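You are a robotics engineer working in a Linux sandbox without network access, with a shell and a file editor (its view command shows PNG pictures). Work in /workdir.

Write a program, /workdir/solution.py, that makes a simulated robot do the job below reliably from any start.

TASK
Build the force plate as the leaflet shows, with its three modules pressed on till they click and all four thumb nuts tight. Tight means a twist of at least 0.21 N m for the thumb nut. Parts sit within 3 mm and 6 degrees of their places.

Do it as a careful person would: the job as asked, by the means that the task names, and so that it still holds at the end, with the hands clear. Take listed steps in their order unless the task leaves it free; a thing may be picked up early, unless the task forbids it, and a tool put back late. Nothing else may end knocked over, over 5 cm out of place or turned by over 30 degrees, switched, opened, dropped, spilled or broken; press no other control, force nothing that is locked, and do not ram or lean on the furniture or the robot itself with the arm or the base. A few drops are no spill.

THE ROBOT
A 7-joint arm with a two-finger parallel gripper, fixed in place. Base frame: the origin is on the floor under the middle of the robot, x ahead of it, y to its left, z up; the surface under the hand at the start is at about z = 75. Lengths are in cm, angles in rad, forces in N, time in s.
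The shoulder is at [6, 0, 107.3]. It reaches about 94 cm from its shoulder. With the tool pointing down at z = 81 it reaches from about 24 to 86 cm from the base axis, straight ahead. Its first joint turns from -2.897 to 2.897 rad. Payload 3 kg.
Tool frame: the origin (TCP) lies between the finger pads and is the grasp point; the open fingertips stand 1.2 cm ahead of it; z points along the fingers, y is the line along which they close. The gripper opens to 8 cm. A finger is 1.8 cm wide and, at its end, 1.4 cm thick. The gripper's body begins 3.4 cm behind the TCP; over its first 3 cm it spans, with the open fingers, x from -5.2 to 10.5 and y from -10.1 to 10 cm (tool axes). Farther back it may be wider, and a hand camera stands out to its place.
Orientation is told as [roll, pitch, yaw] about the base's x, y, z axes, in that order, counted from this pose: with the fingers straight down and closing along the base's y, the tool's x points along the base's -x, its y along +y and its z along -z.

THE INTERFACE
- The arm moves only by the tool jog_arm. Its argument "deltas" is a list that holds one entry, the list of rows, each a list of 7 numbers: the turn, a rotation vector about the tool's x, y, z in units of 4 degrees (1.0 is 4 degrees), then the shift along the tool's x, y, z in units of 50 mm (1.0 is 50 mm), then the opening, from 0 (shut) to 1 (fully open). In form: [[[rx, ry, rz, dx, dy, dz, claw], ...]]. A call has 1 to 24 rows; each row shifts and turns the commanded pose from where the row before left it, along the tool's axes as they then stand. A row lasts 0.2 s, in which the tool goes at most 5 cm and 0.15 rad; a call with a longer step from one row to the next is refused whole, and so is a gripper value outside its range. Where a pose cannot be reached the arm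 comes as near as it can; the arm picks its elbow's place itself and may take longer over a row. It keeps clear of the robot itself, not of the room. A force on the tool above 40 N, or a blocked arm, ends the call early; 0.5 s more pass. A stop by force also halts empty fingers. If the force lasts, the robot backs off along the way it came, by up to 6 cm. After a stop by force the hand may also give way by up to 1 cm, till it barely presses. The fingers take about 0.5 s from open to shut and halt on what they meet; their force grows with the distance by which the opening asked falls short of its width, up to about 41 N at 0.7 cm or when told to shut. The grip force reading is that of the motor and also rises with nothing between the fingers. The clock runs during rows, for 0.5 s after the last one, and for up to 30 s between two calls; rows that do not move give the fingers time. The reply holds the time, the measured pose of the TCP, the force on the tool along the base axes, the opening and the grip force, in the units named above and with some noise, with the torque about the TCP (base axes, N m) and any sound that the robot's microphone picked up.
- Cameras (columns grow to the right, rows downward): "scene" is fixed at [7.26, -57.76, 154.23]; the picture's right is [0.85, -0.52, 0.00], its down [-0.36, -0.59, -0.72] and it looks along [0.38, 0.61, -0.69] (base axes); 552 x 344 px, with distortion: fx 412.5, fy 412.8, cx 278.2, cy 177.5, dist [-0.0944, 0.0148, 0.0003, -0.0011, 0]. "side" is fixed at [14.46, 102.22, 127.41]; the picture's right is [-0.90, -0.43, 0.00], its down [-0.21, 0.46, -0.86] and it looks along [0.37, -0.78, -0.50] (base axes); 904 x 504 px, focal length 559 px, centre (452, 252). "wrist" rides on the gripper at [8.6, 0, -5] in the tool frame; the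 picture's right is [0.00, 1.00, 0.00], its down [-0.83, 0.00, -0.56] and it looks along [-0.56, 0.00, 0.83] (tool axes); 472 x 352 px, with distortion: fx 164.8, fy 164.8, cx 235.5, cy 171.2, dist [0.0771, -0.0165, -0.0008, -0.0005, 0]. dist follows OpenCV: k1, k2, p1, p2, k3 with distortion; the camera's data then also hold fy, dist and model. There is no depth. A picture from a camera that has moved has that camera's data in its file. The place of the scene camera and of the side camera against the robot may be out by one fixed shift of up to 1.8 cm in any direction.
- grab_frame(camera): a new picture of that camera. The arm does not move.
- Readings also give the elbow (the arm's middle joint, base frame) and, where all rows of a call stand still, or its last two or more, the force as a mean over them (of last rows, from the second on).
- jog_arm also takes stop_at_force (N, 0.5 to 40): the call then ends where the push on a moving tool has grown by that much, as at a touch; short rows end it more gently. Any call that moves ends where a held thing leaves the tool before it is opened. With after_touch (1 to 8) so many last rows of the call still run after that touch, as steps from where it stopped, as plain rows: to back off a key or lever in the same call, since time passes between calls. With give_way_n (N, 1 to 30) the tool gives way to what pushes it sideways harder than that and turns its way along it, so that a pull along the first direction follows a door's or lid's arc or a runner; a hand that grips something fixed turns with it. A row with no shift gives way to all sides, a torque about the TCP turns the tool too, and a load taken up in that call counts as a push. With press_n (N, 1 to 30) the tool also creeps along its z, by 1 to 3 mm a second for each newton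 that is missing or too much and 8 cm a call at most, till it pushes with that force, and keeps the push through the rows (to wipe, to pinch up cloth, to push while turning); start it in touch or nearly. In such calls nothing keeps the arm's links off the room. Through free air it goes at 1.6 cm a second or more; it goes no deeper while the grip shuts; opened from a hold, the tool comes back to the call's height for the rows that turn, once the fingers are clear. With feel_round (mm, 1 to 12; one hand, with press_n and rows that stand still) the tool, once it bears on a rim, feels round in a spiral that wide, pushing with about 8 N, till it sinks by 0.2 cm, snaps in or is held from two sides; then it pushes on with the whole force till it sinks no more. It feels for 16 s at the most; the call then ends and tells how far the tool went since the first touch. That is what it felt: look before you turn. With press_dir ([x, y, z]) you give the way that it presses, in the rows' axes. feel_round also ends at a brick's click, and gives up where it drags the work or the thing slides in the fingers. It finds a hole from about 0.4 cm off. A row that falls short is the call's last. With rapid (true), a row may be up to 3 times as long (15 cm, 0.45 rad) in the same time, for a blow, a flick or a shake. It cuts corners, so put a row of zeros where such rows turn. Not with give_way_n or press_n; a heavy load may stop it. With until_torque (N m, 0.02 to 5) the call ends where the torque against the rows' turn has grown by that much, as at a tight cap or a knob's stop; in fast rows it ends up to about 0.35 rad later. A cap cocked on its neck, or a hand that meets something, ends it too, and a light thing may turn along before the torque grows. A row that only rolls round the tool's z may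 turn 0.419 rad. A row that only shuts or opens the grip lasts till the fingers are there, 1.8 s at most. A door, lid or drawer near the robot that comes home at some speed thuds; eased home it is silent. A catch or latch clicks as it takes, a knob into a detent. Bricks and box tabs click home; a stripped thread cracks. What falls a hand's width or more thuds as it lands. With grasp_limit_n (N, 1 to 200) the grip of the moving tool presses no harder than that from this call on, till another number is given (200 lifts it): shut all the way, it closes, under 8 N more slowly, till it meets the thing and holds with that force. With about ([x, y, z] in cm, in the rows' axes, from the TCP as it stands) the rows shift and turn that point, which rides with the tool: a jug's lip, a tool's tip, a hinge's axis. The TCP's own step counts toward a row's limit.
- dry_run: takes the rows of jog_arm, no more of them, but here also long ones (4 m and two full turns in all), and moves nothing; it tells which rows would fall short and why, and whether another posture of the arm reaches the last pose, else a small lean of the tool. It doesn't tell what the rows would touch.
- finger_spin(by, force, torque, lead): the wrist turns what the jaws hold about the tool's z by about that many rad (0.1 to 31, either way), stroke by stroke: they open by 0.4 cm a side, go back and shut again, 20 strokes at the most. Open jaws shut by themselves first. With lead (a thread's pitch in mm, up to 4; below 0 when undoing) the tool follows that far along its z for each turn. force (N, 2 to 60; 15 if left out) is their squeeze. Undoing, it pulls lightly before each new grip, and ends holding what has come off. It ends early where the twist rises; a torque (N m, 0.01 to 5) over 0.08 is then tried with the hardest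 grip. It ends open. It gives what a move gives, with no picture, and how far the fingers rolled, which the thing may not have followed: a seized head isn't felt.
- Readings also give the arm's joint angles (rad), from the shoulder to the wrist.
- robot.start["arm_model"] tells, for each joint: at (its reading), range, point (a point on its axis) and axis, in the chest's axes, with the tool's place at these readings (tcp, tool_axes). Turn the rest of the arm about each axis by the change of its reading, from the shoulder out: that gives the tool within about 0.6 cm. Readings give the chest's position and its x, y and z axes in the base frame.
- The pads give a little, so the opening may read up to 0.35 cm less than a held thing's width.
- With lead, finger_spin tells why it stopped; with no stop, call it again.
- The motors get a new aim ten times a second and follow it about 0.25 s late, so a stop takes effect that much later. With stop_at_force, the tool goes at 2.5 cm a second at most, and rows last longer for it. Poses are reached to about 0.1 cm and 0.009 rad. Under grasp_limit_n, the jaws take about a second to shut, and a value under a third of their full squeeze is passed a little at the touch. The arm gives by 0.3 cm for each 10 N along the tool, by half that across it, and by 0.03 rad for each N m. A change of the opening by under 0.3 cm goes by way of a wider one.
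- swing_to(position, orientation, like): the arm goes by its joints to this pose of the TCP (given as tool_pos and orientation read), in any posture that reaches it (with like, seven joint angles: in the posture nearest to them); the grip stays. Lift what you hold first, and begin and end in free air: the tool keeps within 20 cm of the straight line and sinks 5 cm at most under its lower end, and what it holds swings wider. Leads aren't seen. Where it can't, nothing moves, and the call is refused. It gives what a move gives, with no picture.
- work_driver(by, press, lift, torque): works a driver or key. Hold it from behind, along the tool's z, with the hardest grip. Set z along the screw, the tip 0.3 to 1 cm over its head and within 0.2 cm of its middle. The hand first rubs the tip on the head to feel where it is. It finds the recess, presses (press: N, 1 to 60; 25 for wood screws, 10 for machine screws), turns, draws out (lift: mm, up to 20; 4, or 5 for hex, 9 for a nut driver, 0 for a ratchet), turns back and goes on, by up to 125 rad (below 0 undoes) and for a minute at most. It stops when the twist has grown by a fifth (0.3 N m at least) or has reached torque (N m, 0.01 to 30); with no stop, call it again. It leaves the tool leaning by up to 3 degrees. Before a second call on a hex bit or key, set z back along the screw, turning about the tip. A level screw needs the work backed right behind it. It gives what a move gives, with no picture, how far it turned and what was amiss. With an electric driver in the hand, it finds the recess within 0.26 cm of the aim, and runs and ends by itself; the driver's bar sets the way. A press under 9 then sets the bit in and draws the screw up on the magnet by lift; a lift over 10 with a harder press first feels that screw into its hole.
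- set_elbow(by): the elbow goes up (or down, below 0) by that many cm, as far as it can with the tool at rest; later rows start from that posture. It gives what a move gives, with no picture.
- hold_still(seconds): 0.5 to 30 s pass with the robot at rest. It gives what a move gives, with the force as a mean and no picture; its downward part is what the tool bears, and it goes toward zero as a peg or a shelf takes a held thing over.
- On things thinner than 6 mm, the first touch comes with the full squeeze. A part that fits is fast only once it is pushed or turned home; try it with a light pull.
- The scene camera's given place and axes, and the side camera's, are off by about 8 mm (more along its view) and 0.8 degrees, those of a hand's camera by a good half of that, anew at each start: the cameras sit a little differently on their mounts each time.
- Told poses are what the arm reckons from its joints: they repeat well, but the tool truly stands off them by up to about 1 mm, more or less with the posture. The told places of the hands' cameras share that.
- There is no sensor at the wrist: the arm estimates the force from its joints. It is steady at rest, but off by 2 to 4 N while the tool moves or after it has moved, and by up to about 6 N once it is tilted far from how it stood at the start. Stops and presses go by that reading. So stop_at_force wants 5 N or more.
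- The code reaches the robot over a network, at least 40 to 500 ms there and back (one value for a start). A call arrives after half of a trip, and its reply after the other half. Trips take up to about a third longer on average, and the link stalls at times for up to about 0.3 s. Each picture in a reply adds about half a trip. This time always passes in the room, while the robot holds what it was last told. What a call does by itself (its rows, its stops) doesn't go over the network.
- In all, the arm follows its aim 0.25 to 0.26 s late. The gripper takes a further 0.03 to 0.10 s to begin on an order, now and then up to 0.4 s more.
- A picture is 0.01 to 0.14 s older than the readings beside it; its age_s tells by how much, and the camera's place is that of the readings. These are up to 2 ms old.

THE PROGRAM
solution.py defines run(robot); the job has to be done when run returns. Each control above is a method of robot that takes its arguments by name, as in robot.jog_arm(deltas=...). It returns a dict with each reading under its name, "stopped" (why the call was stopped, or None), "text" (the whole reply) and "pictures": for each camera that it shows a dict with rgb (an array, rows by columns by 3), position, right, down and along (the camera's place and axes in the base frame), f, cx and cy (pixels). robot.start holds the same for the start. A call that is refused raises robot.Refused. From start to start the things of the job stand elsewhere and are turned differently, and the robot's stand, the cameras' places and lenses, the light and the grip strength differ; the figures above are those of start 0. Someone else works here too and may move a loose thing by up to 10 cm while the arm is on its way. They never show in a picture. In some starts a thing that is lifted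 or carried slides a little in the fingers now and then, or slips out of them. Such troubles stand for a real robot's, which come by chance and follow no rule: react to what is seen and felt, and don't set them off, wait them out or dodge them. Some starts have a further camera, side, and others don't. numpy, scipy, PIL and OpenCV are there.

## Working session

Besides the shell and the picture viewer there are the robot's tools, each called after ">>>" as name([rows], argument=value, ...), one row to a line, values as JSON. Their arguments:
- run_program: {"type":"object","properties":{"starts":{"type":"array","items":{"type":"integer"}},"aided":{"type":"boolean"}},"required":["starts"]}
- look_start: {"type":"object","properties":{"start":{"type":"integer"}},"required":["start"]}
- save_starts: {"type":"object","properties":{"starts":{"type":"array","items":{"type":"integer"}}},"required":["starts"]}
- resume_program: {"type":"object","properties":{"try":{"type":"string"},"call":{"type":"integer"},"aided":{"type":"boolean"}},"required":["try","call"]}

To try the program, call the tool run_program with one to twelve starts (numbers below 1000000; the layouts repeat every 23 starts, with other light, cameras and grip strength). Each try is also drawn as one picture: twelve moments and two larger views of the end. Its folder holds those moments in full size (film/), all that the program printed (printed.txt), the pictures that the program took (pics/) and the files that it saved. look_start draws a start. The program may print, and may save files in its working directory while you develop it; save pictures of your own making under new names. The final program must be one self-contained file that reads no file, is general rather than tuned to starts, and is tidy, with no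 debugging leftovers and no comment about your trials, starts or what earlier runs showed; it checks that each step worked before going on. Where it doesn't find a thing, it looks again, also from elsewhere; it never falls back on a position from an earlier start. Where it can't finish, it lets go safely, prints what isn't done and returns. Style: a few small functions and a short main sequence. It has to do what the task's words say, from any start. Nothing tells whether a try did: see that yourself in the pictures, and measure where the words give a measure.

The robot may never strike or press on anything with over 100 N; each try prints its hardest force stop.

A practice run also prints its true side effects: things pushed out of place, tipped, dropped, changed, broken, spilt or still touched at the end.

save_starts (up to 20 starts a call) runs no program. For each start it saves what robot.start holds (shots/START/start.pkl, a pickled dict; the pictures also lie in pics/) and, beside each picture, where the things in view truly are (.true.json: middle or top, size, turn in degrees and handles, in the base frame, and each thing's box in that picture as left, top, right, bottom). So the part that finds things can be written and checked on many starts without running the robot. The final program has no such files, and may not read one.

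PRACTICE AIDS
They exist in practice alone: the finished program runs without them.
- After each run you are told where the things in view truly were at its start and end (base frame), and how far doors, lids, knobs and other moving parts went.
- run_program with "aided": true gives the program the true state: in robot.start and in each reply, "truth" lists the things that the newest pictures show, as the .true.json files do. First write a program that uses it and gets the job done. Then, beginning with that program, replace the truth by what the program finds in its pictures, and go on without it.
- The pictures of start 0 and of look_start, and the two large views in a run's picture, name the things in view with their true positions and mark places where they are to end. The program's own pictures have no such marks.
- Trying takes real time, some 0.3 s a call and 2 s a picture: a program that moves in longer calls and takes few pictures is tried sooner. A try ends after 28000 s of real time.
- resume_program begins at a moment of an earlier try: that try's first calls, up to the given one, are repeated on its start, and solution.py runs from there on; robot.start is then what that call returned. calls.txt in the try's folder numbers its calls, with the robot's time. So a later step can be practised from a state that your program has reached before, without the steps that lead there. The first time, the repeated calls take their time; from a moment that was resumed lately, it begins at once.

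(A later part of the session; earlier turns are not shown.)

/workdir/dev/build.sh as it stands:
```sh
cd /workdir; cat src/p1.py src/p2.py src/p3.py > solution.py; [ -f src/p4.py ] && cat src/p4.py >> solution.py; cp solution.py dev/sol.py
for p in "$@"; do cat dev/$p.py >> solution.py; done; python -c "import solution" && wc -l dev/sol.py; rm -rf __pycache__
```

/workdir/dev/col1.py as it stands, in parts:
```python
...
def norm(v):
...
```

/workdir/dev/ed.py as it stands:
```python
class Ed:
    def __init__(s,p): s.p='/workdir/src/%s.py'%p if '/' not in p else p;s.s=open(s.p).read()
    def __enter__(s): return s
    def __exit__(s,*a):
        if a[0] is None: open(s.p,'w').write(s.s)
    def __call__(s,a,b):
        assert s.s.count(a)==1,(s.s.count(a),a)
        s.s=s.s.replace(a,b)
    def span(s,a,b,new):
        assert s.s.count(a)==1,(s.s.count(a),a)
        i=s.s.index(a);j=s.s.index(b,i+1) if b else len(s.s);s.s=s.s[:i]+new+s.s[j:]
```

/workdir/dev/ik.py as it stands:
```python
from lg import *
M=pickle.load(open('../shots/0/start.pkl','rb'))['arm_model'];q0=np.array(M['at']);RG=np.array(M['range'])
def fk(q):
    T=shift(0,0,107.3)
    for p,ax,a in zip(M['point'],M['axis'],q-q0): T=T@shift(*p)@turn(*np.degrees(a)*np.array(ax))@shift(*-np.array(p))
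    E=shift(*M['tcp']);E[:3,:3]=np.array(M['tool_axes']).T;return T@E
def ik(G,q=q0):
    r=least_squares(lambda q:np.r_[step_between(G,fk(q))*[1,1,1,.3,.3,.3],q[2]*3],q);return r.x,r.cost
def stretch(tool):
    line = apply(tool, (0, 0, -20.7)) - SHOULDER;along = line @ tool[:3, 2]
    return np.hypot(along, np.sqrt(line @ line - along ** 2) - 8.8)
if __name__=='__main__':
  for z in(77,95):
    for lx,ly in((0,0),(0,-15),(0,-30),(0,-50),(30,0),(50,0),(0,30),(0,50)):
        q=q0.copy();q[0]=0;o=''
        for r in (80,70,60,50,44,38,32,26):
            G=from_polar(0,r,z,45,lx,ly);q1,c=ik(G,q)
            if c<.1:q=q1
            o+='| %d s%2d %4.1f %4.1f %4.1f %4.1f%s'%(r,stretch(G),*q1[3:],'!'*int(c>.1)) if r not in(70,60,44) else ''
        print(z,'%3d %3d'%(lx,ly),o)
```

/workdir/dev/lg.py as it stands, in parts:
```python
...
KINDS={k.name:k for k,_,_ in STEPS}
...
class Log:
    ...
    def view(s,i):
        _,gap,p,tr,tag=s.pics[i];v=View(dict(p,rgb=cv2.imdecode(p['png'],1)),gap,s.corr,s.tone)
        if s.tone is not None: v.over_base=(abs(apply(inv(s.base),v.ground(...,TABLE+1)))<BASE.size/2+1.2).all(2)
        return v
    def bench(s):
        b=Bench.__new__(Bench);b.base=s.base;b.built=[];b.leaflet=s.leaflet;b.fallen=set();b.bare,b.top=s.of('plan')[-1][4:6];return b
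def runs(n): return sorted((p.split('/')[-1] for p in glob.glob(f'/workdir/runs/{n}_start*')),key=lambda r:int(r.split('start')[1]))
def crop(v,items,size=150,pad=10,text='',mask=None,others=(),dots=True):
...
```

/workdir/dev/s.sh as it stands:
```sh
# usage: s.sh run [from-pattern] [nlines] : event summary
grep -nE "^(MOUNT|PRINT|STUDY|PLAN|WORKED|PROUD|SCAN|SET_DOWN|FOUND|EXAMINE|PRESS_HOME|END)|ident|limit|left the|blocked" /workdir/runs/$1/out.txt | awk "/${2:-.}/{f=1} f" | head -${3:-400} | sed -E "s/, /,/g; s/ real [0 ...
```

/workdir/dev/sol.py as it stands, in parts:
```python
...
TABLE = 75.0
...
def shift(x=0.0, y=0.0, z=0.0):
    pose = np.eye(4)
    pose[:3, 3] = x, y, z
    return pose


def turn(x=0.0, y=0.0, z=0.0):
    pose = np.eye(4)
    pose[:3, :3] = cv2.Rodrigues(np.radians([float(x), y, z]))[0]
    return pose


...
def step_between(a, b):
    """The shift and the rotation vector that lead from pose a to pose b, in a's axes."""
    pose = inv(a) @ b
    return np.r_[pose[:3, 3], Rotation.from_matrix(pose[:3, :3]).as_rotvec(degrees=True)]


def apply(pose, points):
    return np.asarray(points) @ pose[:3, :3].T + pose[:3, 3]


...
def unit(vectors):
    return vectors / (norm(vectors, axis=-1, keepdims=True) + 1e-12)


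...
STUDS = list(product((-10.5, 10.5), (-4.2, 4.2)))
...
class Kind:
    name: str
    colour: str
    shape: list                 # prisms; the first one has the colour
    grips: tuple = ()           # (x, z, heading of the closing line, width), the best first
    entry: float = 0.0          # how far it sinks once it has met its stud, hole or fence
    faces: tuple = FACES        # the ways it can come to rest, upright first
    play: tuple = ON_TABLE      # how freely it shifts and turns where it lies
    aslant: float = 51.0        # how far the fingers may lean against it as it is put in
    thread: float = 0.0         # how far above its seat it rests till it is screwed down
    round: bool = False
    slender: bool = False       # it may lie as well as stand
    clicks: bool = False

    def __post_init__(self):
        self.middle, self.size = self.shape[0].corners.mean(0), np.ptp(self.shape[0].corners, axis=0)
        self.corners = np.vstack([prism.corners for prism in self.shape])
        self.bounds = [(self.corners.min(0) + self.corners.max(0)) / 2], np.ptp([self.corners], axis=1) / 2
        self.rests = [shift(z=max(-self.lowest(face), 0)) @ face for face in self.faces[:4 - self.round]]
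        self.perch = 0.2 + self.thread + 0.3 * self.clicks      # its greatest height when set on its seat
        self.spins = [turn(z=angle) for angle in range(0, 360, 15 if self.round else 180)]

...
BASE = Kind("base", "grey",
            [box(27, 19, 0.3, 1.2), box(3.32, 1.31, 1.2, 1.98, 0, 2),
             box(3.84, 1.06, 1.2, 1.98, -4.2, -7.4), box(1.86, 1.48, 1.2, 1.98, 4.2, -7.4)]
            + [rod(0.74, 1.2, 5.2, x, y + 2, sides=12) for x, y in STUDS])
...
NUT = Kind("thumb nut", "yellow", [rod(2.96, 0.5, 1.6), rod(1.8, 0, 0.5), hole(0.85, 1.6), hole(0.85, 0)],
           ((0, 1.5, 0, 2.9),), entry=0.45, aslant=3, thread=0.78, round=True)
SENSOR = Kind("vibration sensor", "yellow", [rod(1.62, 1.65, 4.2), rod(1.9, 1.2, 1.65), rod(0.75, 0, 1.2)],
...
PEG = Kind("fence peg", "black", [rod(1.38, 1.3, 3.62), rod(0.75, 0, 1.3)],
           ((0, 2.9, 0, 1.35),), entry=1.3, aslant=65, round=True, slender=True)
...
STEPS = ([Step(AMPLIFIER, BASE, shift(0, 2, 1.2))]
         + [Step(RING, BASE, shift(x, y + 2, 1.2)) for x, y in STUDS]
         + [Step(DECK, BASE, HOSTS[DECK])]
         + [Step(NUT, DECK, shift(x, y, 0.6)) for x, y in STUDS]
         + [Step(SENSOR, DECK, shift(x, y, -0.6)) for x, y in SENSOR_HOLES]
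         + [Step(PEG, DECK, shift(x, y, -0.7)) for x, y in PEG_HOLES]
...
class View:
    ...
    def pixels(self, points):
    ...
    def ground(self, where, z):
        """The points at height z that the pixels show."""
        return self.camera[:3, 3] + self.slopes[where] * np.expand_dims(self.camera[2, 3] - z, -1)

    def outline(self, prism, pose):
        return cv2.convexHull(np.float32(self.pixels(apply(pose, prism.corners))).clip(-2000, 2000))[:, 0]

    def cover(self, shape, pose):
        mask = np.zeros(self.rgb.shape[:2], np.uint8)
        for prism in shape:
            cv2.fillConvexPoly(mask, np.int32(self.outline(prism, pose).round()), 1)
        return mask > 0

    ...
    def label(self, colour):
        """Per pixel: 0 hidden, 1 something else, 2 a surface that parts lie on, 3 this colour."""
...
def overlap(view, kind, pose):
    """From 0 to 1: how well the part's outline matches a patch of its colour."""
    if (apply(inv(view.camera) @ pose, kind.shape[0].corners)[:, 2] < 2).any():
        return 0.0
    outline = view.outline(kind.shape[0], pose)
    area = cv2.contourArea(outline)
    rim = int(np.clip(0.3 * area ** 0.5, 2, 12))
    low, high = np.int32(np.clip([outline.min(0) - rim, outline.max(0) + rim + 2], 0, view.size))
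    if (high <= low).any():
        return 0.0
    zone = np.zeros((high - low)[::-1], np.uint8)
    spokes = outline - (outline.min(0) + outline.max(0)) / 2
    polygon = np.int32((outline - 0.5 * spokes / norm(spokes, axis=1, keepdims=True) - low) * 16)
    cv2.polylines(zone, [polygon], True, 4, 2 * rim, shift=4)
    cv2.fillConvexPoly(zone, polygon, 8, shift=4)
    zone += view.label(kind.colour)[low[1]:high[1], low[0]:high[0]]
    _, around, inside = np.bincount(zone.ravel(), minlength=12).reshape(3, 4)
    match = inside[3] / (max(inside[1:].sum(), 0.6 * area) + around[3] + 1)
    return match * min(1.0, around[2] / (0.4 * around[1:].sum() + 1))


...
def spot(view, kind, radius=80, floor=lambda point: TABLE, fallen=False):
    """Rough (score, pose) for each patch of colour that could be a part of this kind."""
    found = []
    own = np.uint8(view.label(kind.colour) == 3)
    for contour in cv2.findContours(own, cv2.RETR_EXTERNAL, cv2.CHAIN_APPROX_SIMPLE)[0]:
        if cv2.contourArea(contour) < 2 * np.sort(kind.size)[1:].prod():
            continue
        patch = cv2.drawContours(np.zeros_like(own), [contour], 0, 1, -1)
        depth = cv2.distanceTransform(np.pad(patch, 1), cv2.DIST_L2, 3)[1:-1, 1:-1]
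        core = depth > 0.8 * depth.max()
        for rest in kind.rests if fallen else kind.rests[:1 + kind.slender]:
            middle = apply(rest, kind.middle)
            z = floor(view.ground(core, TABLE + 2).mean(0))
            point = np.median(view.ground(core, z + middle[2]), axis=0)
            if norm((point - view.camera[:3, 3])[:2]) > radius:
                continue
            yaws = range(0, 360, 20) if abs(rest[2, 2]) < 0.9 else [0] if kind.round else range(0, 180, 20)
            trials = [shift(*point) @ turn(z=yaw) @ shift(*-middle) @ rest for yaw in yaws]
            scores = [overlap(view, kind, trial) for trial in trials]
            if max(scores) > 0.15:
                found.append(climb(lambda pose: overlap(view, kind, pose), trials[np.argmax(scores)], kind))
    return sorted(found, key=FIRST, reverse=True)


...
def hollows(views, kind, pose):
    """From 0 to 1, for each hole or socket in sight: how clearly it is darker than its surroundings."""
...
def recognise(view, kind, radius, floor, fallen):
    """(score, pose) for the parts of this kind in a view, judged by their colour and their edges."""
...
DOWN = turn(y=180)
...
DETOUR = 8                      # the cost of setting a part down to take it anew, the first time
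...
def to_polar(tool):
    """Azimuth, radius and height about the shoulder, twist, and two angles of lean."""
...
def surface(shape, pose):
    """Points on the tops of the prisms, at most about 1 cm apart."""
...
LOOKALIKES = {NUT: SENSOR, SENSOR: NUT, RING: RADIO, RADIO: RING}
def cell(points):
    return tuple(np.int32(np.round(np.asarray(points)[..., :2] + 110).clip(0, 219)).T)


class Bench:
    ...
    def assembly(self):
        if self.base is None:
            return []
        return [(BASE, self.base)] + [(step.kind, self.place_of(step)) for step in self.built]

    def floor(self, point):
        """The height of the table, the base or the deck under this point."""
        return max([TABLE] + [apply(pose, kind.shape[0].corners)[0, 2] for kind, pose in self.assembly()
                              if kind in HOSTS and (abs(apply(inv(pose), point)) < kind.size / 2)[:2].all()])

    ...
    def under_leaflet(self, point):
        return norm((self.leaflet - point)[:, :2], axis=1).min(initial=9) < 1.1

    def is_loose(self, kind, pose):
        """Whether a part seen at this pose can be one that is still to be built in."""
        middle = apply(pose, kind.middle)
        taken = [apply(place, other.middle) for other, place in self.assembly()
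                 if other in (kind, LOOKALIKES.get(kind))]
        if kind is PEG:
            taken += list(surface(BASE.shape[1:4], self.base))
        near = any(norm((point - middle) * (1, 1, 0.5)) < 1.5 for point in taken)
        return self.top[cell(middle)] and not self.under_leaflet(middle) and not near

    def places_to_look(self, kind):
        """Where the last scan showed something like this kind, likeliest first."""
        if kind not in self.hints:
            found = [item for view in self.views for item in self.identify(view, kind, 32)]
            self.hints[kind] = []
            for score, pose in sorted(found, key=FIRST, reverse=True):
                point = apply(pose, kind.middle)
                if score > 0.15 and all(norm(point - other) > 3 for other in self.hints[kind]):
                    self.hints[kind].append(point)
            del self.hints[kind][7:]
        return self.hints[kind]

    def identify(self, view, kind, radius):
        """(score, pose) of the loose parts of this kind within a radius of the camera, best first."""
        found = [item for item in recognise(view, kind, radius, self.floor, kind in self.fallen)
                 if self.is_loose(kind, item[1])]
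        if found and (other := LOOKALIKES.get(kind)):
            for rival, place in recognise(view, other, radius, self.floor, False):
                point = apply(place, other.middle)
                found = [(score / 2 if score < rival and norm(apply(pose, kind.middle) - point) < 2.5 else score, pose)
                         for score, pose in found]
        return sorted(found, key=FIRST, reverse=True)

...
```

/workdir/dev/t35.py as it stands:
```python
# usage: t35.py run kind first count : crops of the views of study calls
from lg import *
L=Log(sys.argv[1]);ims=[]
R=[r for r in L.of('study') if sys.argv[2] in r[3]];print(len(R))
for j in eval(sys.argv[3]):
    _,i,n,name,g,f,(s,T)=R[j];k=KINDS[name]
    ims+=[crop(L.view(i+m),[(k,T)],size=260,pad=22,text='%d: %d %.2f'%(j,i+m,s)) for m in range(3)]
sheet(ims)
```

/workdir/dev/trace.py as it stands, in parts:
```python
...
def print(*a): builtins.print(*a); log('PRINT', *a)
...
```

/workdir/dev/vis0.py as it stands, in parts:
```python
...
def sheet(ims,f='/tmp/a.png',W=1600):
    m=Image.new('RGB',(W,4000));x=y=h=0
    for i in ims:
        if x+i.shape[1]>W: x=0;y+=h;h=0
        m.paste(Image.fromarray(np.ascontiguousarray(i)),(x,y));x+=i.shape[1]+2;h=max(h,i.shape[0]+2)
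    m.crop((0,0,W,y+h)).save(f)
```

```bash
cd /workdir/dev; cat > t37.py <<'E'
from ik import *
L=Log('023_start72')
def frames(q):
    T=shift(0,0,107.3);out=[]
    for p,ax,a in zip(M['point'],M['axis'],q-q0):
        T=T@shift(*p)@turn(*np.degrees(a)*np.array(ax))@shift(*-np.array(p));out.append((apply(T,p),T[:3,:3]@ax))
    return out
def tool(p,o): return shift(*p)@turn(*Rotation.from_euler('xyz',o).as_rotvec(degrees=True))@DOWN
for p,o,qq in (([60.83,42.25,78.9],[-0.014,0.866,2.728],[-1.0,1.8,.4,.4,-1.8]),([84.61, 36.22, 77.22],[-0.145, 0.871, -2.358],[1.1, 0.9, -0.9, 0.3, -3.7])):
    G=tool(p,o);r=least_squares(lambda q:np.r_[step_between(G,fk(q))*[1,1,1,.3,.3,.3],(q[2:]-qq)*3],np.r_[1,1,qq]);print(r.x.round(2),r.cost)
    F=frames(r.x)
    for k in (3,4,5,6): print(k,F[k][0].round(1),F[k][1].round(2))
print(apply(L.base,[(x,y+2,5.2) for x,y in STUDS]).round(1))
print(M)
E
python t37.py
```

```text
[ 1.71  1.35 -1.03  1.79  0.38  0.36 -1.82] 0.017368595811422992
3 [  8.8  32.4 110.2] [-0.53  0.12 -0.84]
4 [41.6 41.1 90.6] [ 0.84  0.01 -0.54]
5 [41.6 41.1 90.6] [-0.48  0.48 -0.74]
6 [53.8 45.2 85.4] [ 0.7  -0.29 -0.65]
[-0.13  1.7   1.13  0.9  -0.87  0.31 -3.66] 0.016676147841901023
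3 [37.6  3.4 99.6] [0.17 0.41 0.9 ]
4 [68.7 22.3 85. ] [ 0.65  0.63 -0.42]
5 [68.7 22.3 85. ] [-0.45  0.77  0.46]
6 [80.3 29.9 83.6] [ 0.43  0.64 -0.64]
[[38.9 48.4 80.2]
 [44.  55.  80.2]
 [55.6 35.6 80.2]
 [60.7 42.2 80.2]]
{'at': [0.56008, -0.29461, 0.02548, 2.49565, 0.00942, 0.94108, 0.5791], 'range': [[-2.86234, 2.86234], [-1.72788, 1.72788], [-2.86234, 2.86234], [0.10472, 3.03687], [-2.86234, 2.86234], [-0.57596, 3.12414], [-3.64774, 2.07694]], 'point': [[6.0, 0.0, 0.0], [6.0, 0.0, 0.0], [-1.78, -4.88, 30.24], [4.8, -0.5, 32.63], [34.79, 19.2, 16.67], [34.79, 19.2, 16.67], [42.15, 24.01, 5.96]], 'axis': [[0.0, 0.0, 1.0], [-0.5312, 0.8472, 0.0], [-0.2461, -0.1543, 0.9569], [-0.5518, 0.834, -0.0074], [0.6762, 0.4421, -0.5893], [-0.5472, 0.837, 0.0001], [-0.0005, -0.0001, -1.0]], 'slides': [False, False, False, False, False, False, False], 'tcp': [42.15, 24.01, -4.04], 'tool_axes': [[-1.0, 0.0, 0.0005], [0.0, 1.0, -0.0001], [-0.0005, -0.0001, -1.0]]}
```

View /workdir/runs/023_start72/film/03_219s.png

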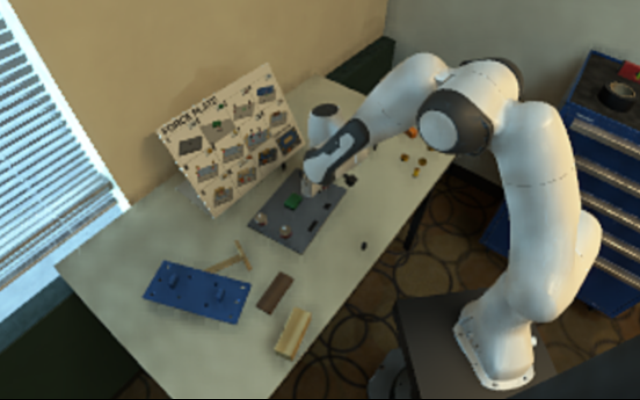

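```bash
cd /workdir/dev; cat ../runs/020_start0/printed.txt | cut -c1-200 | head -30
```

```text
r65 24.1 [0.87, 0.63, -0.79, 1.79, 0.55, 0.94, 1.41] [21.7, 10.4, 22.1] [-0.1, -0.0, -0.0, -0.2, 0.2, 0.0] 
 elbow 25.5 [0.65, 0.54, -0.54, 1.8, 0.35, 0.9, 1.53] [21.8, 6.5, 23.4] [-0.1, -0.0, 0.0, 0.2, 0.1, 0.0] 
 rest 26.6 [0.65, 0.54, -0.54, 1.8, 0.35, 0.9, 1.53] [21.8, 6.5, 23.4] [-0.0, -0.0, 0.0, 0.2, 0.1, 0.0] 
time_s: 26.6
tool_pos: [69.96, 11.23, 91.99]
orientation: [-
r48 59.0 [0.29, 0.04, -0.12, 2.46, 0.01, 0.64, 1.74] [9.6, 0.1, 31.2] [-0.0, -0.1, 0.0, 0.1, 0.1, -0.1] 
 elbow 60.1 [0.29, 0.04, -0.11, 2.46, 0.01, 0.64, 1.74] [9.6, 0.1, 31.2] [0.1, -0.1, 0.0, 0.1, -0.1, -0.2] 
 rest 61.2 [0.29, 0.04, -0.11, 2.46, 0.01, 0.64, 1.74] [9.6, 0.1, 31.2] [0.0, -0.0, 0.0, 0.1, -0.1, -0.1] 
r38 92.6 [-0.08, -0.23, 0.27, 2.78, 0.12, 0.6, 1.66] [1.0, 2.1, 32.6] [0.0, -0.0, 0.0, 0.1, 0.2, 0.1] 
 elbow 93.7 [-0.08, -0.23, 0.28, 2.77, 0.12, 0.6, 1.66] [1.0, 2.1, 32.6] [0.1, -0.0, 0.1, 0.2, 0.0, 0.1] 
 rest 94.8 [-0.08, -0.23, 0.28, 2.77, 0.12, 0.6, 1.66] [1.1, 2.1, 32.6] [0.0, 0.0, 0.0, 0.2, 0.0, 0.0] 
out 100.3 [0.11, 0.31, 0.44, 1.99, -0.17, 0.88, -0.68] [16.8, -3.6, 27.8] [-0.0, -0.0, -0.0, -0.2, 0.1, -0.2] 
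 elbow 101.4 [0.1, 0.31, 0.44, 1.99, -0.17, 0.88, -0.67] [16.8, -3.6, 27.8] [0.0, -0.0, -0.0, -0.2, 0.1, 0.2] 
time_s: 101.4
tool_pos: [57.99, 29.98, 96.05]
orientation: [0.005, 0.002, 1.307]
contact_force: [2.2, 0.6, 0.7]
torque: [-0.25, 0.3, -0.06]
finger_gap: 8.0
grip_force: 0.1
joint angles: [0.105, 0.309,
 elbow 102.4 [0.1, 0.31, 0.44, 1.99, -0.17, 0.88, -0.67] [16.8, -3.6, 27.8] [0.0, -0.0, -0.0, -0.2, 0.1, 0.2] 
```

```bash
cd /workdir/dev; cat > t38.py <<'E'
from ik import *
def frames(q):
    T=shift(0,0,107.3);out=[]
    for p,ax,a in zip(M['point'],M['axis'],q-q0):
        T=T@shift(*p)@turn(*np.degrees(a)*np.array(ax))@shift(*-np.array(p));out.append((apply(T,p),T[:3,:3]@ax))
    return out
def tool(p,o): return shift(*p)@turn(*Rotation.from_euler('xyz',o).as_rotvec(degrees=True))@DOWN
def low(W,a): return min(W[2]+13*a[2],W[2]-5*a[2])-4.8*np.sqrt(1-a[2]**2)
rows=[]
for run in runs('023')+runs('019')+runs('016'):
    prev=None
    for n,l in enumerate(open(f'../runs/{run}/out.txt')):
        m=re.search(r"stop_at_force.*? (\[[^]]*\]) (\[[^]]*\]) F.* q (\[[^]]*\])",l)
        if not m: continue
        p,o,qq=map(eval,m.groups());G=tool(p,o)
        if len(qq)==7: qq=qq[2:]
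        if -G[2,2]>.9 or len(qq)!=5: continue
        if prev is not None and norm(G[:3,3]-prev)<2: continue
        prev=G[:3,3];az=np.radians(to_polar(G)[0])
        r=min((least_squares(lambda q:np.r_[step_between(G,fk(q))*[1,1,1,.3,.3,.3],(q[2:]-qq)*3],np.r_[az-qq[0]*.7,q2,qq]) for q2 in (.7,)),key=lambda r:r.cost)
        F=frames(r.x);q1,c=ik(G,np.r_[az,r.x[1],0,r.x[3:]]);F1=frames(q1)
        rows.append((low(*F[5])-75,low(*F1[5])-75,run,n,to_polar(G).round().tolist(),r.x.round(1).tolist(),round(r.cost,2),round(c,2)))
rows.sort()
for r in rows[:25]: print('%.1f %.1f'%r[:2],*r[2:])
print(len(rows))
E
python t38.py; grep -l "leant" ../runs/*/out.txt
```

```text
0.6 2.9 019_start50 2545 [13.0, 56.0, 77.0, 135.0, -35.0, -36.0] [1.4, 1.2, -0.9, 2.3, 0.2, -0.2, -1.8] 0.01 0.0
2.1 0.8 023_start52 678 [12.0, 89.0, 78.0, 168.0, -11.0, -49.0] [0.4, 1.5, -0.5, 0.8, 0.2, 0.1, -2.8] 0.02 0.0
3.3 3.5 016_start28 195 [9.0, 87.0, 77.0, 156.0, -16.0, -37.0] [0.3, 1.4, -0.3, 0.9, -0.3, 0.3, -2.3] 0.0 0.0
3.4 3.4 019_start22 633 [16.0, 86.0, 77.0, 164.0, -12.0, -38.0] [0.3, 1.3, 0.0, 0.9, -0.7, 0.3, -2.2] 0.02 0.0
3.4 8.8 023_start72 211 [25.0, 87.0, 77.0, 204.0, 26.0, -43.0] [-0.1, 1.7, 1.1, 0.9, -0.9, 0.3, -3.7] 0.02 0.0
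3.5 3.4 019_start48 666 [15.0, 86.0, 77.0, 165.0, -11.0, -38.0] [0.3, 1.3, -0.1, 1.0, -0.5, 0.2, -2.4] 0.01 0.0
3.7 3.6 023_start51 171 [9.0, 86.0, 77.0, 156.0, -16.0, -37.0] [0.1, 1.3, 0.0, 0.9, -0.8, 0.4, -2.1] 0.01 0.0
3.7 6.1 016_start40 235 [1.0, 86.0, 77.0, 179.0, -1.0, -40.0] [-0.2, 1.3, 0.3, 1.0, -0.9, 0.2, -2.6] 0.01 0.0
4.6 6.1 023_start70 792 [62.0, 62.0, 81.0, -47.0, -39.0, -36.0] [2.3, 1.2, -1.0, 2.2, -0.0, -0.1, 1.5] 0.02 0.0
4.7 14.8 023_start52 690 [64.0, 62.0, 82.0, 128.0, -40.0, -30.0] [2.4, 1.3, -1.1, 2.1, 0.9, 0.2, -2.4] 0.01 0.0
5.2 12.7 023_start72 223 [38.0, 69.0, 82.0, 120.0, -43.0, -25.0] [1.7, 1.3, -1.1, 1.8, 0.4, 0.4, -1.9] 0.01 0.0
5.5 6.5 016_start40 535 [21.0, 86.0, 77.0, 188.0, 6.0, -39.0] [0.0, 1.5, 0.6, 0.9, -0.9, 0.3, -2.9] 0.01 0.0
6.6 4.4 019_start50 2055 [50.0, 58.0, 82.0, -94.0, 84.0, -7.0] [2.7, -1.5, -2.0, 1.8, 0.1, 1.0, 1.1] 0.01 0.0
6.8 7.7 019_start14 612 [29.0, 85.0, 77.0, 196.0, 11.0, -38.0] [0.2, 1.3, 0.4, 1.1, -0.4, 0.2, -3.4] 0.02 0.0
6.9 8.6 016_start26 246 [24.0, 87.0, 77.0, 202.0, 18.0, -36.0] [0.0, 1.5, 0.7, 0.9, -0.5, 0.4, -3.6] 0.01 0.0
7.4 7.5 019_start50 2504 [36.0, 77.0, 77.0, 154.0, -13.0, -27.0] [0.9, 1.0, -0.3, 1.5, -0.1, 0.2, -2.4] 0.01 0.0
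7.5 8.8 016_start40 840 [29.0, 57.0, 82.0, -79.0, 84.0, 17.0] [-0.3, 1.1, 0.6, 1.5, 0.6, 1.5, 0.8] 0.03 0.0
7.5 7.6 023_start63 270 [1.0, 86.0, 77.0, 139.0, -19.0, -24.0] [0.2, 1.4, -0.3, 0.7, -0.1, 0.7, -2.2] 0.03 0.0
7.6 7.6 019_start49 255 [20.0, 87.0, 77.0, 146.0, -14.0, -27.0] [0.4, 1.4, -0.1, 0.7, -0.4, 0.6, -2.2] 0.02 0.0
7.9 12.8 019_start69 872 [-24.0, 53.0, 77.0, 54.0, -40.0, 29.0] [0.5, 1.1, -0.8, 1.7, 0.2, 1.2, -0.9] 0.03 0.0
8.2 11.7 019_start50 2596 [27.0, 56.0, 77.0, 63.0, -45.0, 23.0] [1.3, 1.0, -0.7, 1.7, -0.1, 1.2, -0.8] 0.01 0.0
8.5 8.5 023_start70 1079 [11.0, 84.0, 78.0, 154.0, -13.0, -27.0] [0.1, 1.2, 0.2, 1.0, -0.8, 0.5, -2.1] 0.02 0.0
9.7 9.6 023_start53 561 [20.0, 86.0, 77.0, 175.0, -2.0, -30.0] [0.3, 1.3, -0.0, 1.0, -0.1, 0.4, -3.0] 0.01 0.0
10.0 10.0 023_start63 658 [22.0, 87.0, 77.0, 8.0, 4.0, -30.0] [0.6, 1.5, -0.6, 0.8, 1.0, 0.6, -0.5] 0.01 0.0
10.3 10.1 023_start65 615 [8.0, 87.0, 77.0, 22.0, 11.0, -28.0] [0.3, 1.4, -0.4, 0.7, 0.8, 0.6, -0.8] 0.02 0.0
82
../runs/023_start72/out.txt
```

```bash
cd /workdir/dev; cat vis0.py | head -30; cat t9.py; grep -c STUDY ../runs/023_*/out.txt ../runs/019_*/out.txt; rm -f /tmp/a.png; python t35.py 023_start72 nut "[0,1]"
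```

```text
import numpy as np, cv2, pickle
from scipy.spatial.transform import Rotation as Rot
from scipy.optimize import least_squares
from PIL import Image
def frame(p=(0,0,0),rv=(0,0,0)):
    T=np.eye(4); T[:3,:3]=Rot.from_rotvec(rv).as_matrix(); T[:3,3]=p; return T
inv=np.linalg.inv
def ap(T,P): return np.asarray(P)@T[:3,:3].T+T[:3,3]
MOUNT=frame((8.63,0,-5.09),(0,-np.radians(34.2),0))@frame(rv=(0,0,np.pi/2))
class Prism:
    def __init__(s,xy,z0,z1,smooth=False,hole=False):
        s.xy=np.array(xy,float);s.z0=z0;s.z1=z1;s.smooth=smooth;s.hole=hole
        d=np.roll(s.xy,-1,0)-s.xy; n=np.c_[d[:,1],-d[:,0],0*d[:,0]]; n/=np.linalg.norm(n,axis=1,keepdims=True)
        s.n=np.vstack([n,[0,0,1],[0,0,-1]]); s.d=np.r_[(n[:,:2]*s.xy).sum(1),z1,-z0]
        k=len(xy);i=np.arange(k);j=(i+1)%k
        s.v=np.vstack([np.c_[s.xy,np.full(k,z1)],np.c_[s.xy,np.full(k,z0)]])
        s.e=np.vstack([np.c_[i,j,i,0*i+k],np.c_[i+k,j+k,i,0*i+k+1],np.c_[j,j+k,i,j]])
    def hides(s,eye,P,eps=0.03):
        a=s.d-eps-s.n@eye; b=(P-eye)@s.n.T
        with np.errstate(divide='ignore',invalid='ignore'): t=a/b
        return np.where(b<0,t,0).max(1).clip(0)<np.where(b>=0,t,1).min(1).clip(None,1)
def box(a,b,z0,z1,x=0,y=0): return Prism(np.array([[1,1],[-1,1],[-1,-1],[1,-1]])*[a/2,b/2]+[x,y],z0,z1)
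def rod(d,z0,z1,x=0,y=0,n=24,hole=False):
    t=np.arange(n)*2*np.pi/n; return Prism(np.c_[np.cos(t),np.sin(t)]*d/2+[x,y],z0,z1,True,hole)
def hole(d,z,x=0,y=0): return rod(d,z-0.001,z,x,y,16,True)
class View:
    def __init__(s,r,c):
        s.c=c; s.told=np.eye(4); s.told[:3,:3]=Rot.from_matrix(np.array([c['right'],c['down'],c['along']]).T).as_matrix(); s.told[:3,3]=c['position']
        s.tool=s.told@inv(MOUNT); s.gap=r['finger_gap']; s.cam=s.told
        s.img=np.sqrt(c['rgb'].astype(np.float32)+4)*16
from lg import *
from multiprocessing import Pool
def one(run):
    L=Log(run);b=L.bench()
    truth=[(r[2],apply(r[3],KINDS[r[2]].middle)) for r in L.of('plan')];out=[]
    for i,p in enumerate(L.pics):
        if p[4]=='' : continue
        if p[4]=='scan' and i>45: continue
        v=L.view(i)
        for n,k in KINDS.items():
            if len(sys.argv)>1 and n.split()[0] not in sys.argv[1:]: continue
            for s,T in b.identify(v,k,18 if p[4]=='scan' else 9):
                m=apply(T,k.middle);near=[t for t,q in truth if norm((q-m)[:2])<1.5]
                out.append((run,i,n,s,T,n in near,near))
    return out
if __name__=='__main__':
    R=sum(Pool(2).map(one,runs('013')),[]);pickle.dump(R,open('/tmp/R.pkl','wb'))
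    for n in KINDS:
        t=[r[3] for r in R if r[2]==n and r[5]];f=sorted([round(float(r[3]),2) for r in R if r[2]==n and not r[5]],reverse=True)
        if t: print(n,len(t),np.percentile(t,[0,5,15,50]).round(2),'false',len(f),f[:10])
../runs/023_start51/out.txt:4
../runs/023_start52/out.txt:0
../runs/023_start53/out.txt:0
../runs/023_start54/out.txt:1
../runs/023_start58/out.txt:0
../runs/023_start61/out.txt:0
../runs/023_start62/out.txt:0
../runs/023_start63/out.txt:4
../runs/023_start65/out.txt:11
../runs/023_start70/out.txt:11
../runs/023_start72/out.txt:13
../runs/023_start73/out.txt:19
../runs/019_start10/out.txt:7
../runs/019_start11/out.txt:3
../runs/019_start14/out.txt:0
../runs/019_start19/out.txt:0
../runs/019_start20/out.txt:2
../runs/019_start21/out.txt:9
../runs/019_start22/out.txt:0
../runs/019_start48/out.txt:4
../runs/019_start49/out.txt:18
../runs/019_start50/out.txt:22
../runs/019_start69/out.txt:16
../runs/019_start9/out.txt:8
5
```

View /tmp/a.png

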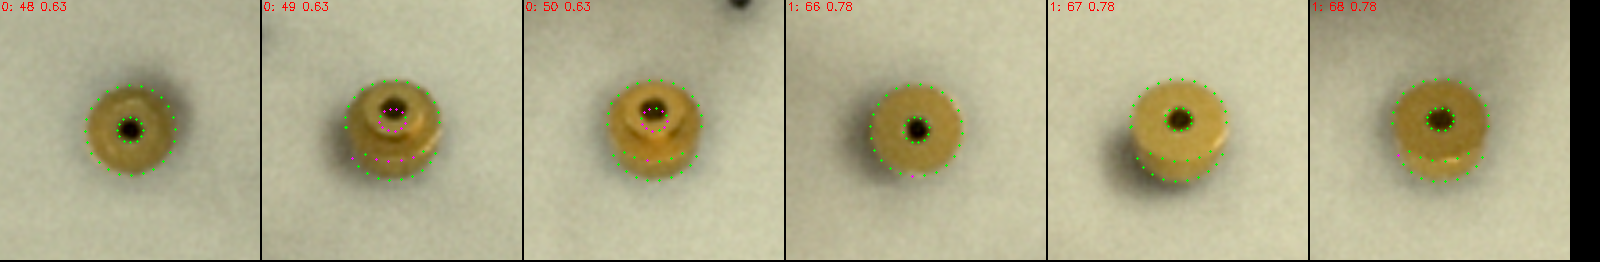

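```bash
cd /workdir/dev
cat > /tmp/e.py <<'E'
from ed import Ed
with Ed('p1') as e:
    e('''    shape: list                 # prisms; the first one has the colour
''','''    shape: list                 # prisms, the body first
''')
    e('''    round: bool = False
''','''    coloured: int = 1           # so many of the prisms have the colour
    round: bool = False
''')
    e('''        self.corners = np.vstack([prism.corners for prism in self.shape])
''','''        self.corners = np.vstack([prism.corners for prism in self.shape])
        self.hull = np.vstack([prism.corners for prism in self.shape[:self.coloured]])
''')
    e("aslant=3, thread=0.78, round=True)","aslant=3, thread=0.78, coloured=2, round=True)")
    e('''    def outline(self, prism, pose):
        return cv2.convexHull(np.float32(self.pixels(apply(pose, prism.corners))).clip(-2000, 2000))[:, 0]
''','''    def outline(self, corners, pose):
        return cv2.convexHull(np.float32(self.pixels(apply(pose, corners))).clip(-2000, 2000))[:, 0]
''')
    e("self.outline(prism, pose).round()","self.outline(prism.corners, pose).round()")
    e("pose, kind.shape[0].corners)[:, 2] < 2)","pose, kind.hull)[:, 2] < 2)")
    e("view.outline(kind.shape[0], pose)","view.outline(kind.hull, pose)")
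    e('''        for rest in kind.rests if fallen else kind.rests[:1 + kind.slender]:
            middle = apply(rest, kind.middle)
            z = floor(view.ground(core, TABLE + 2).mean(0))
''','''        z = max(floor(view.ground(core, TABLE + height).mean(0)) for height in (2, 5))
        for rest in kind.rests if fallen else kind.rests[:1 + kind.slender]:
            middle = apply(rest, kind.middle)
''')
with Ed('p3') as e:
    e.span('''    def is_loose(self, kind, pose):''','''    def places_to_look''','''    def is_loose(self, view, kind, pose):
        """Whether a part seen at this pose can be one that is still to be built in."""
        middle = apply(pose, kind.middle)
        taken = [apply(place, other.middle) for other, place in self.assembly()
                 if other in (kind, LOOKALIKES.get(kind))]
        if kind is PEG:
            taken += list(surface(BASE.shape[1:4], self.base))
        sight = unit(middle - view.camera[:3, 3])
        near = any(norm(np.cross(point - middle, sight)) < 1.3 for point in taken)
        return self.top[cell(middle)] and not self.under_leaflet(middle) and not near

''')
    e("self.is_loose(kind, item[1])","self.is_loose(view, kind, item[1])")
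    e('''        return norm((self.leaflet - point)[:, :2], axis=1).min(initial=9) < 1.1
''','''        raised = self.leaflet[self.leaflet[:, 2] > TABLE + 5]
        return norm((raised - point)[:, :2], axis=1).min(initial=9) < 1.1
''')
E
PYTHONPATH=. python /tmp/e.py; bash build.sh trace skip; grep -n "outline(" ../src/*.py
bash s.sh 023_start73 "MOUNT [6-9]" 400 | awk '/slipped/{f=1} f' | head -70
```

```text
1480 dev/sol.py
../src/p1.py:302:    def outline(self, corners, pose):
../src/p1.py:308:            cv2.fillConvexPoly(mask, np.int32(self.outline(prism.corners, pose).round()), 1)
../src/p1.py:357:    outline = view.outline(kind.hull, pose)
447:PRINT thumb nut: it slipped out of the fingers; trying again
452:EXAMINE thumb nut [36.2 56.8 75. ]
456: ident [(0.69,[22.1,57.4,77.3]),(0.15,[41.1,50.5,80.5])]
460: ident []
461:FOUND thumb nut None
462:EXAMINE thumb nut [82. 24.8 76. ]
466: ident [(0.79,[82.0,24.7,76.1]),(0.78,[77.4,16.4,76.0])]
480:STUDY thumb nut 5 score 0.75 [81.97,24.72,74.99] [-0.0,0.0,-154.6] low -0.01
481:FOUND thumb nut [81.97,24.72,74.99] [-0.0,0.0,-154.6]
483:PLAN thumb nut 113 cost 5.0 [18.0,79.9,76.7,82.4,-0.5,-4.0] open 4.7 
502:WORKED thumb nut 0.03 [0.05,-0.06,-0.03,0.01,0.12,-0.31]
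509:PROUD thumb nut 0.63 [0.93,0.93]
575:PROUD thumb nut -0.04 [0.95,0.37]
576:MOUNT 8 thumb nut t 669.6 call 417
577:EXAMINE thumb nut [77.4 16.4 76. ]
581: ident [(0.71,[77.4,16.4,76.0])]
595:STUDY thumb nut 5 score 0.71 [77.45,16.4,74.99] [0.0,0.0,-171.6] low -0.01
596:FOUND thumb nut [77.45,16.4,74.99] [0.0,0.0,-171.6]
598:PLAN thumb nut 128 cost 0.0 [12.9,73.3,76.5,40.5,-0.0,-0.0] open 4.5 
619:WORKED thumb nut -0.08 [-0.11,-0.03,0.08,-0.05,0.56,-0.22]
626:PROUD thumb nut 0.6 [0.93,0.93]
683:PROUD thumb nut -0.08 [0.95,0.4]
684:MOUNT 9 thumb nut t 834.8 call 505
685:SCAN 0.0
722:EXAMINE thumb nut [21.5 59.9 76.1]
726: ident [(0.7,[32.1,63.9,77.3])]
730: ident [(0.66,[22.8,56.1,77.2]),(0.1,[41.4,49.9,80.5])]
734: ident [(0.68,[31.9,64.7,77.3]),(0.16,[39.2,51.3,80.5])]
738: ident [(0.64,[22.9,55.8,77.2]),(0.35,[41.0,50.5,80.5])]
739:FOUND thumb nut None
740:EXAMINE thumb nut [22.8 54.9 76.8]
744: ident [(0.69,[31.9,64.9,77.3])]
748: ident [(0.65,[22.8,55.9,77.2]),(0.4,[40.9,50.4,80.5])]
752: ident [(0.68,[31.9,64.8,77.3]),(0.17,[40.5,50.9,80.5])]
756: ident [(0.68,[22.8,55.9,77.2]),(0.38,[41.0,50.5,80.5])]
757:FOUND thumb nut None
758:EXAMINE thumb nut [28.6 66.9 76.1]
762: ident []
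763:FOUND thumb nut None
764:EXAMINE thumb nut [41. 50.8 80.5]
768: ident [(0.68,[38.7,41.0,77.3]),(0.57,[41.1,50.8,80.5])]
772: ident [(0.21,[56.0,34.9,76.5]),(0.14,[41.2,51.0,80.5])]
776: ident [(0.22,[56.4,34.8,76.5])]
790:STUDY thumb nut 5 score 0.42 [55.41,35.4,76.1] [180.0,78.4,138.1] low -0.66
791:FOUND thumb nut [55.41,35.4,76.1] [180.0,78.4,138.1]
793:PLAN thumb nut 193 cost 26.1 [34.7,61.0,77.1,-75.9,-7.8,-10.1] open 4.9 STAGE
798:PLAN thumb nut 210 cost 24.7 [34.8,61.2,77.0,-68.9,2.9,-7.5] open 4.9 STAGE
804:PRINT thumb nut: something is in the way of the fingers; trying again
809:EXAMINE thumb nut [56.3 34.8 75. ]
813: ident [(0.27,[56.1,35.1,76.5])]
826:STUDY thumb nut 5 score 0.42 [55.38,35.4,76.14] [-180.0,79.5,137.9] low -0.59
827:FOUND thumb nut [55.38,35.4,76.14] [-180.0,79.5,137.9]
829:PLAN thumb nut 213 cost 24.0 [34.7,61.0,77.2,-76.8,2.7,-11.7] open 5.0 STAGE
838:SET_DOWN 9 t 987.9 call 623
840: #625 24 992.9 [60.08,9.91,85.68] [0.007,-0.347,1.552] F [-1.1,-0.9,-0.9] stopped in row 22: the held thing left the tool {'heard': 'thud'} (3.6s)
841:PRINT thumb nut: it slipped out of the fingers; trying again
846:EXAMINE thumb nut [60.1 9.9 75. ]
850: ident [(0.27,[60.8,15.3,76.5])]
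854: ident [(0.23,[61.0,15.7,76.5])]
868:STUDY thumb nut 5 score 0.24 [61.28,16.49,76.4] [0.0,77.0,-124.1] low 0.08
869:FOUND thumb nut [61.28,16.49,76.4] [0.0,77.0,-124.1]
871:PLAN thumb nut 83 cost 7.7 [17.3,55.8,76.7,38.5,12.5,-15.6] open 8.0 STAGE
875:PRINT thumb nut: it is no longer where it was; trying again
880:EXAMINE thumb nut [59.3 16.6 75. ]
884: ident [(0.23,[60.6,15.9,76.5])]
897:STUDY thumb nut 5 score 0.24 [60.02,15.0,76.68] [-55.2,90.0,0.0] low 0.22
898:FOUND thumb nut [60.02,15.0,76.68] [-55.2,90.0,0.0]
900:PLAN thumb nut 361 cost 19.5 [16.2,56.9,77.4,31.5,-16.4,49.2] open 5.2 STAGE
909:SET_DOWN 9 t 1075.6 call 675
920:EXAMINE thumb nut [55. 28.2 75. ]
```

```bash
cd /workdir/dev; cat >> lg.py <<'E'
def bench_at(L,i):
    b=L.bench();n=-1
    for r in L.rec:
        if r[0]=='pic':
            n+=1
            if n>i:break
        elif r[0]=='state': b.built=STEPS[:r[2]];b.base=r[3]
        elif r[0]=='plan': b.bare,b.top=r[4:6]
        elif r[0]=='scan': b.top,b.bare=r[1:3]
    b.detour=DETOUR;b.failed=[];return b
E
cat > t39.py <<'E'
from lg import *
L=Log(sys.argv[1]);k=[v for n,v in KINDS.items() if sys.argv[2] in n][0]
for i in eval(sys.argv[3]):
    b=bench_at(L,i);b.fallen={k};v=L.view(i)
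    f=lambda R,k:[(round(float(s),2),apply(T,k.middle).round(1).tolist(),round(T[2,2],1)) for s,T in R[:3]]
    print(i,f(b.identify(v,k,18),k))
    print('   raw',f([r for r in recognise(v,k,18,b.floor,True) if b.is_loose(v,k,r[1])],k))
    o=LOOKALIKES[k];print('   rival',f([r for r in recognise(v,o,18,b.floor,False) if b.is_loose(v,o,r[1])],o))
E
sed -n 452,790p ../runs/023_start73/out.txt | grep -B1 ident | grep PIC | awk '{printf $3","}'; python t39.py 023_start73 nut "[63,100,101,102,103,104,105,106,107,108,109,110,111]" | sed 's/np.float64//g'
```

```text
63,64,65,74,95,96,97,98,99,100,101,102,103,104,105,106,63 [(0.14, [41.0, 50.4, 80.5], (0.0))]
   raw [(0.29, [41.0, 50.4, 80.5], (0.0))]
   rival [(0.45, [41.1, 50.1, 79.9], (-0.1))]
100 [(0.06, [40.8, 50.2, 80.5], (-0.0))]
   raw [(0.24, [40.8, 50.2, 80.5], (-0.0))]
   rival [(0.39, [41.1, 49.7, 79.9], (-0.1)), (0.23, [40.2, 52.0, 81.9], (1.0))]
101 [(0.03, [39.4, 51.3, 80.5], (0.0)), (0.01, [36.8, 52.4, 80.5], (-0.0))]
   raw [(0.07, [39.4, 51.3, 80.5], (0.0)), (0.01, [36.8, 52.4, 80.5], (-0.0))]
   rival [(0.13, [40.5, 51.2, 79.9], (-0.1)), (0.05, [36.7, 52.1, 81.9], (1.0))]
102 [(0.09, [40.9, 50.4, 80.5], (0.0))]
   raw [(0.35, [40.9, 50.4, 80.5], (0.0))]
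   rival [(0.37, [41.4, 49.3, 79.9], (-0.1)), (0.2, [40.2, 52.1, 81.9], (1.0))]
103 []
   raw []
   rival []
104 [(0.17, [40.8, 50.4, 80.5], (0.0))]
   raw [(0.33, [40.8, 50.4, 80.5], (0.0))]
   rival [(0.38, [41.1, 50.6, 81.9], (1.0))]
105 [(0.14, [41.3, 50.9, 80.5], (-0.0)), (0.11, [56.0, 34.9, 76.5], (0.0))]
   raw [(0.28, [41.3, 50.9, 80.5], (-0.0)), (0.21, [56.0, 34.9, 76.5], (0.0))]
   rival [(0.79, [56.2, 34.7, 75.9], (-0.1)), (0.29, [41.2, 51.4, 79.9], (-0.1))]
106 [(0.18, [56.2, 35.0, 76.5], (0.0))]
   raw [(0.36, [56.2, 35.0, 76.5], (0.0))]
   rival [(0.81, [56.2, 34.7, 75.9], (-0.1))]
107 [(0.07, [55.9, 35.0, 76.5], (0.0))]
   raw [(0.27, [55.9, 35.0, 76.5], (0.0))]
   rival [(0.78, [56.2, 34.7, 75.9], (-0.1)), (0.17, [54.8, 36.2, 77.9], (1.0))]
108 [(0.24, [56.1, 34.4, 76.5], (0.0))]
   raw [(0.47, [56.1, 34.4, 76.5], (0.0))]
   rival [(0.76, [56.2, 34.8, 75.9], (-0.1))]
109 [(0.06, [56.4, 34.4, 76.5], (-0.0))]
   raw [(0.22, [56.4, 34.4, 76.5], (-0.0))]
   rival [(0.85, [56.1, 34.7, 75.9], (-0.1)), (0.14, [57.4, 32.9, 77.9], (1.0))]
110 [(0.14, [56.9, 34.8, 76.5], (0.0))]
   raw [(0.27, [56.9, 34.8, 76.5], (0.0))]
   rival [(0.28, [55.9, 34.5, 75.9], (-0.1))]
111 [(0.1, [55.9, 35.0, 76.5], (-0.0))]
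   raw [(0.21, [55.9, 35.0, 76.5], (-0.0))]
   rival [(0.83, [56.2, 34.7, 75.9], (-0.1)), (0.2, [53.7, 36.5, 78.0], (1.0))]
```

```bash
cd /workdir/dev; cat > t40.py <<'E'
from lg import *
L=Log(sys.argv[1]);k=[v for n,v in KINDS.items() if sys.argv[2] in n][0];p=np.array(eval(sys.argv[4]));A=[];B=[]
for i in eval(sys.argv[3]):
    b=bench_at(L,i);b.fallen={k};v=L.view(i)
    R=[r for r in recognise(v,k,18,b.floor,True) if norm(apply(r[1],k.middle)[:2]-p)<2.5]
    s,T=R[0];A.append(crop(v,[(k,T)],size=260,pad=16,text='%d %.2f ov %.2f %s'%(i,s,overlap(v,k,T),np.round(hollows([v],k,T),1))));B.append(crop(v,[(k,T)],size=260,pad=16,mask=v.label(k.colour)/3))
sheet(A+B)
E
rm -f /tmp/a.png; python t40.py 023_start73 nut "[63,100,101,102,104,105]" "41,50.5"
```

```text
(no output)
```

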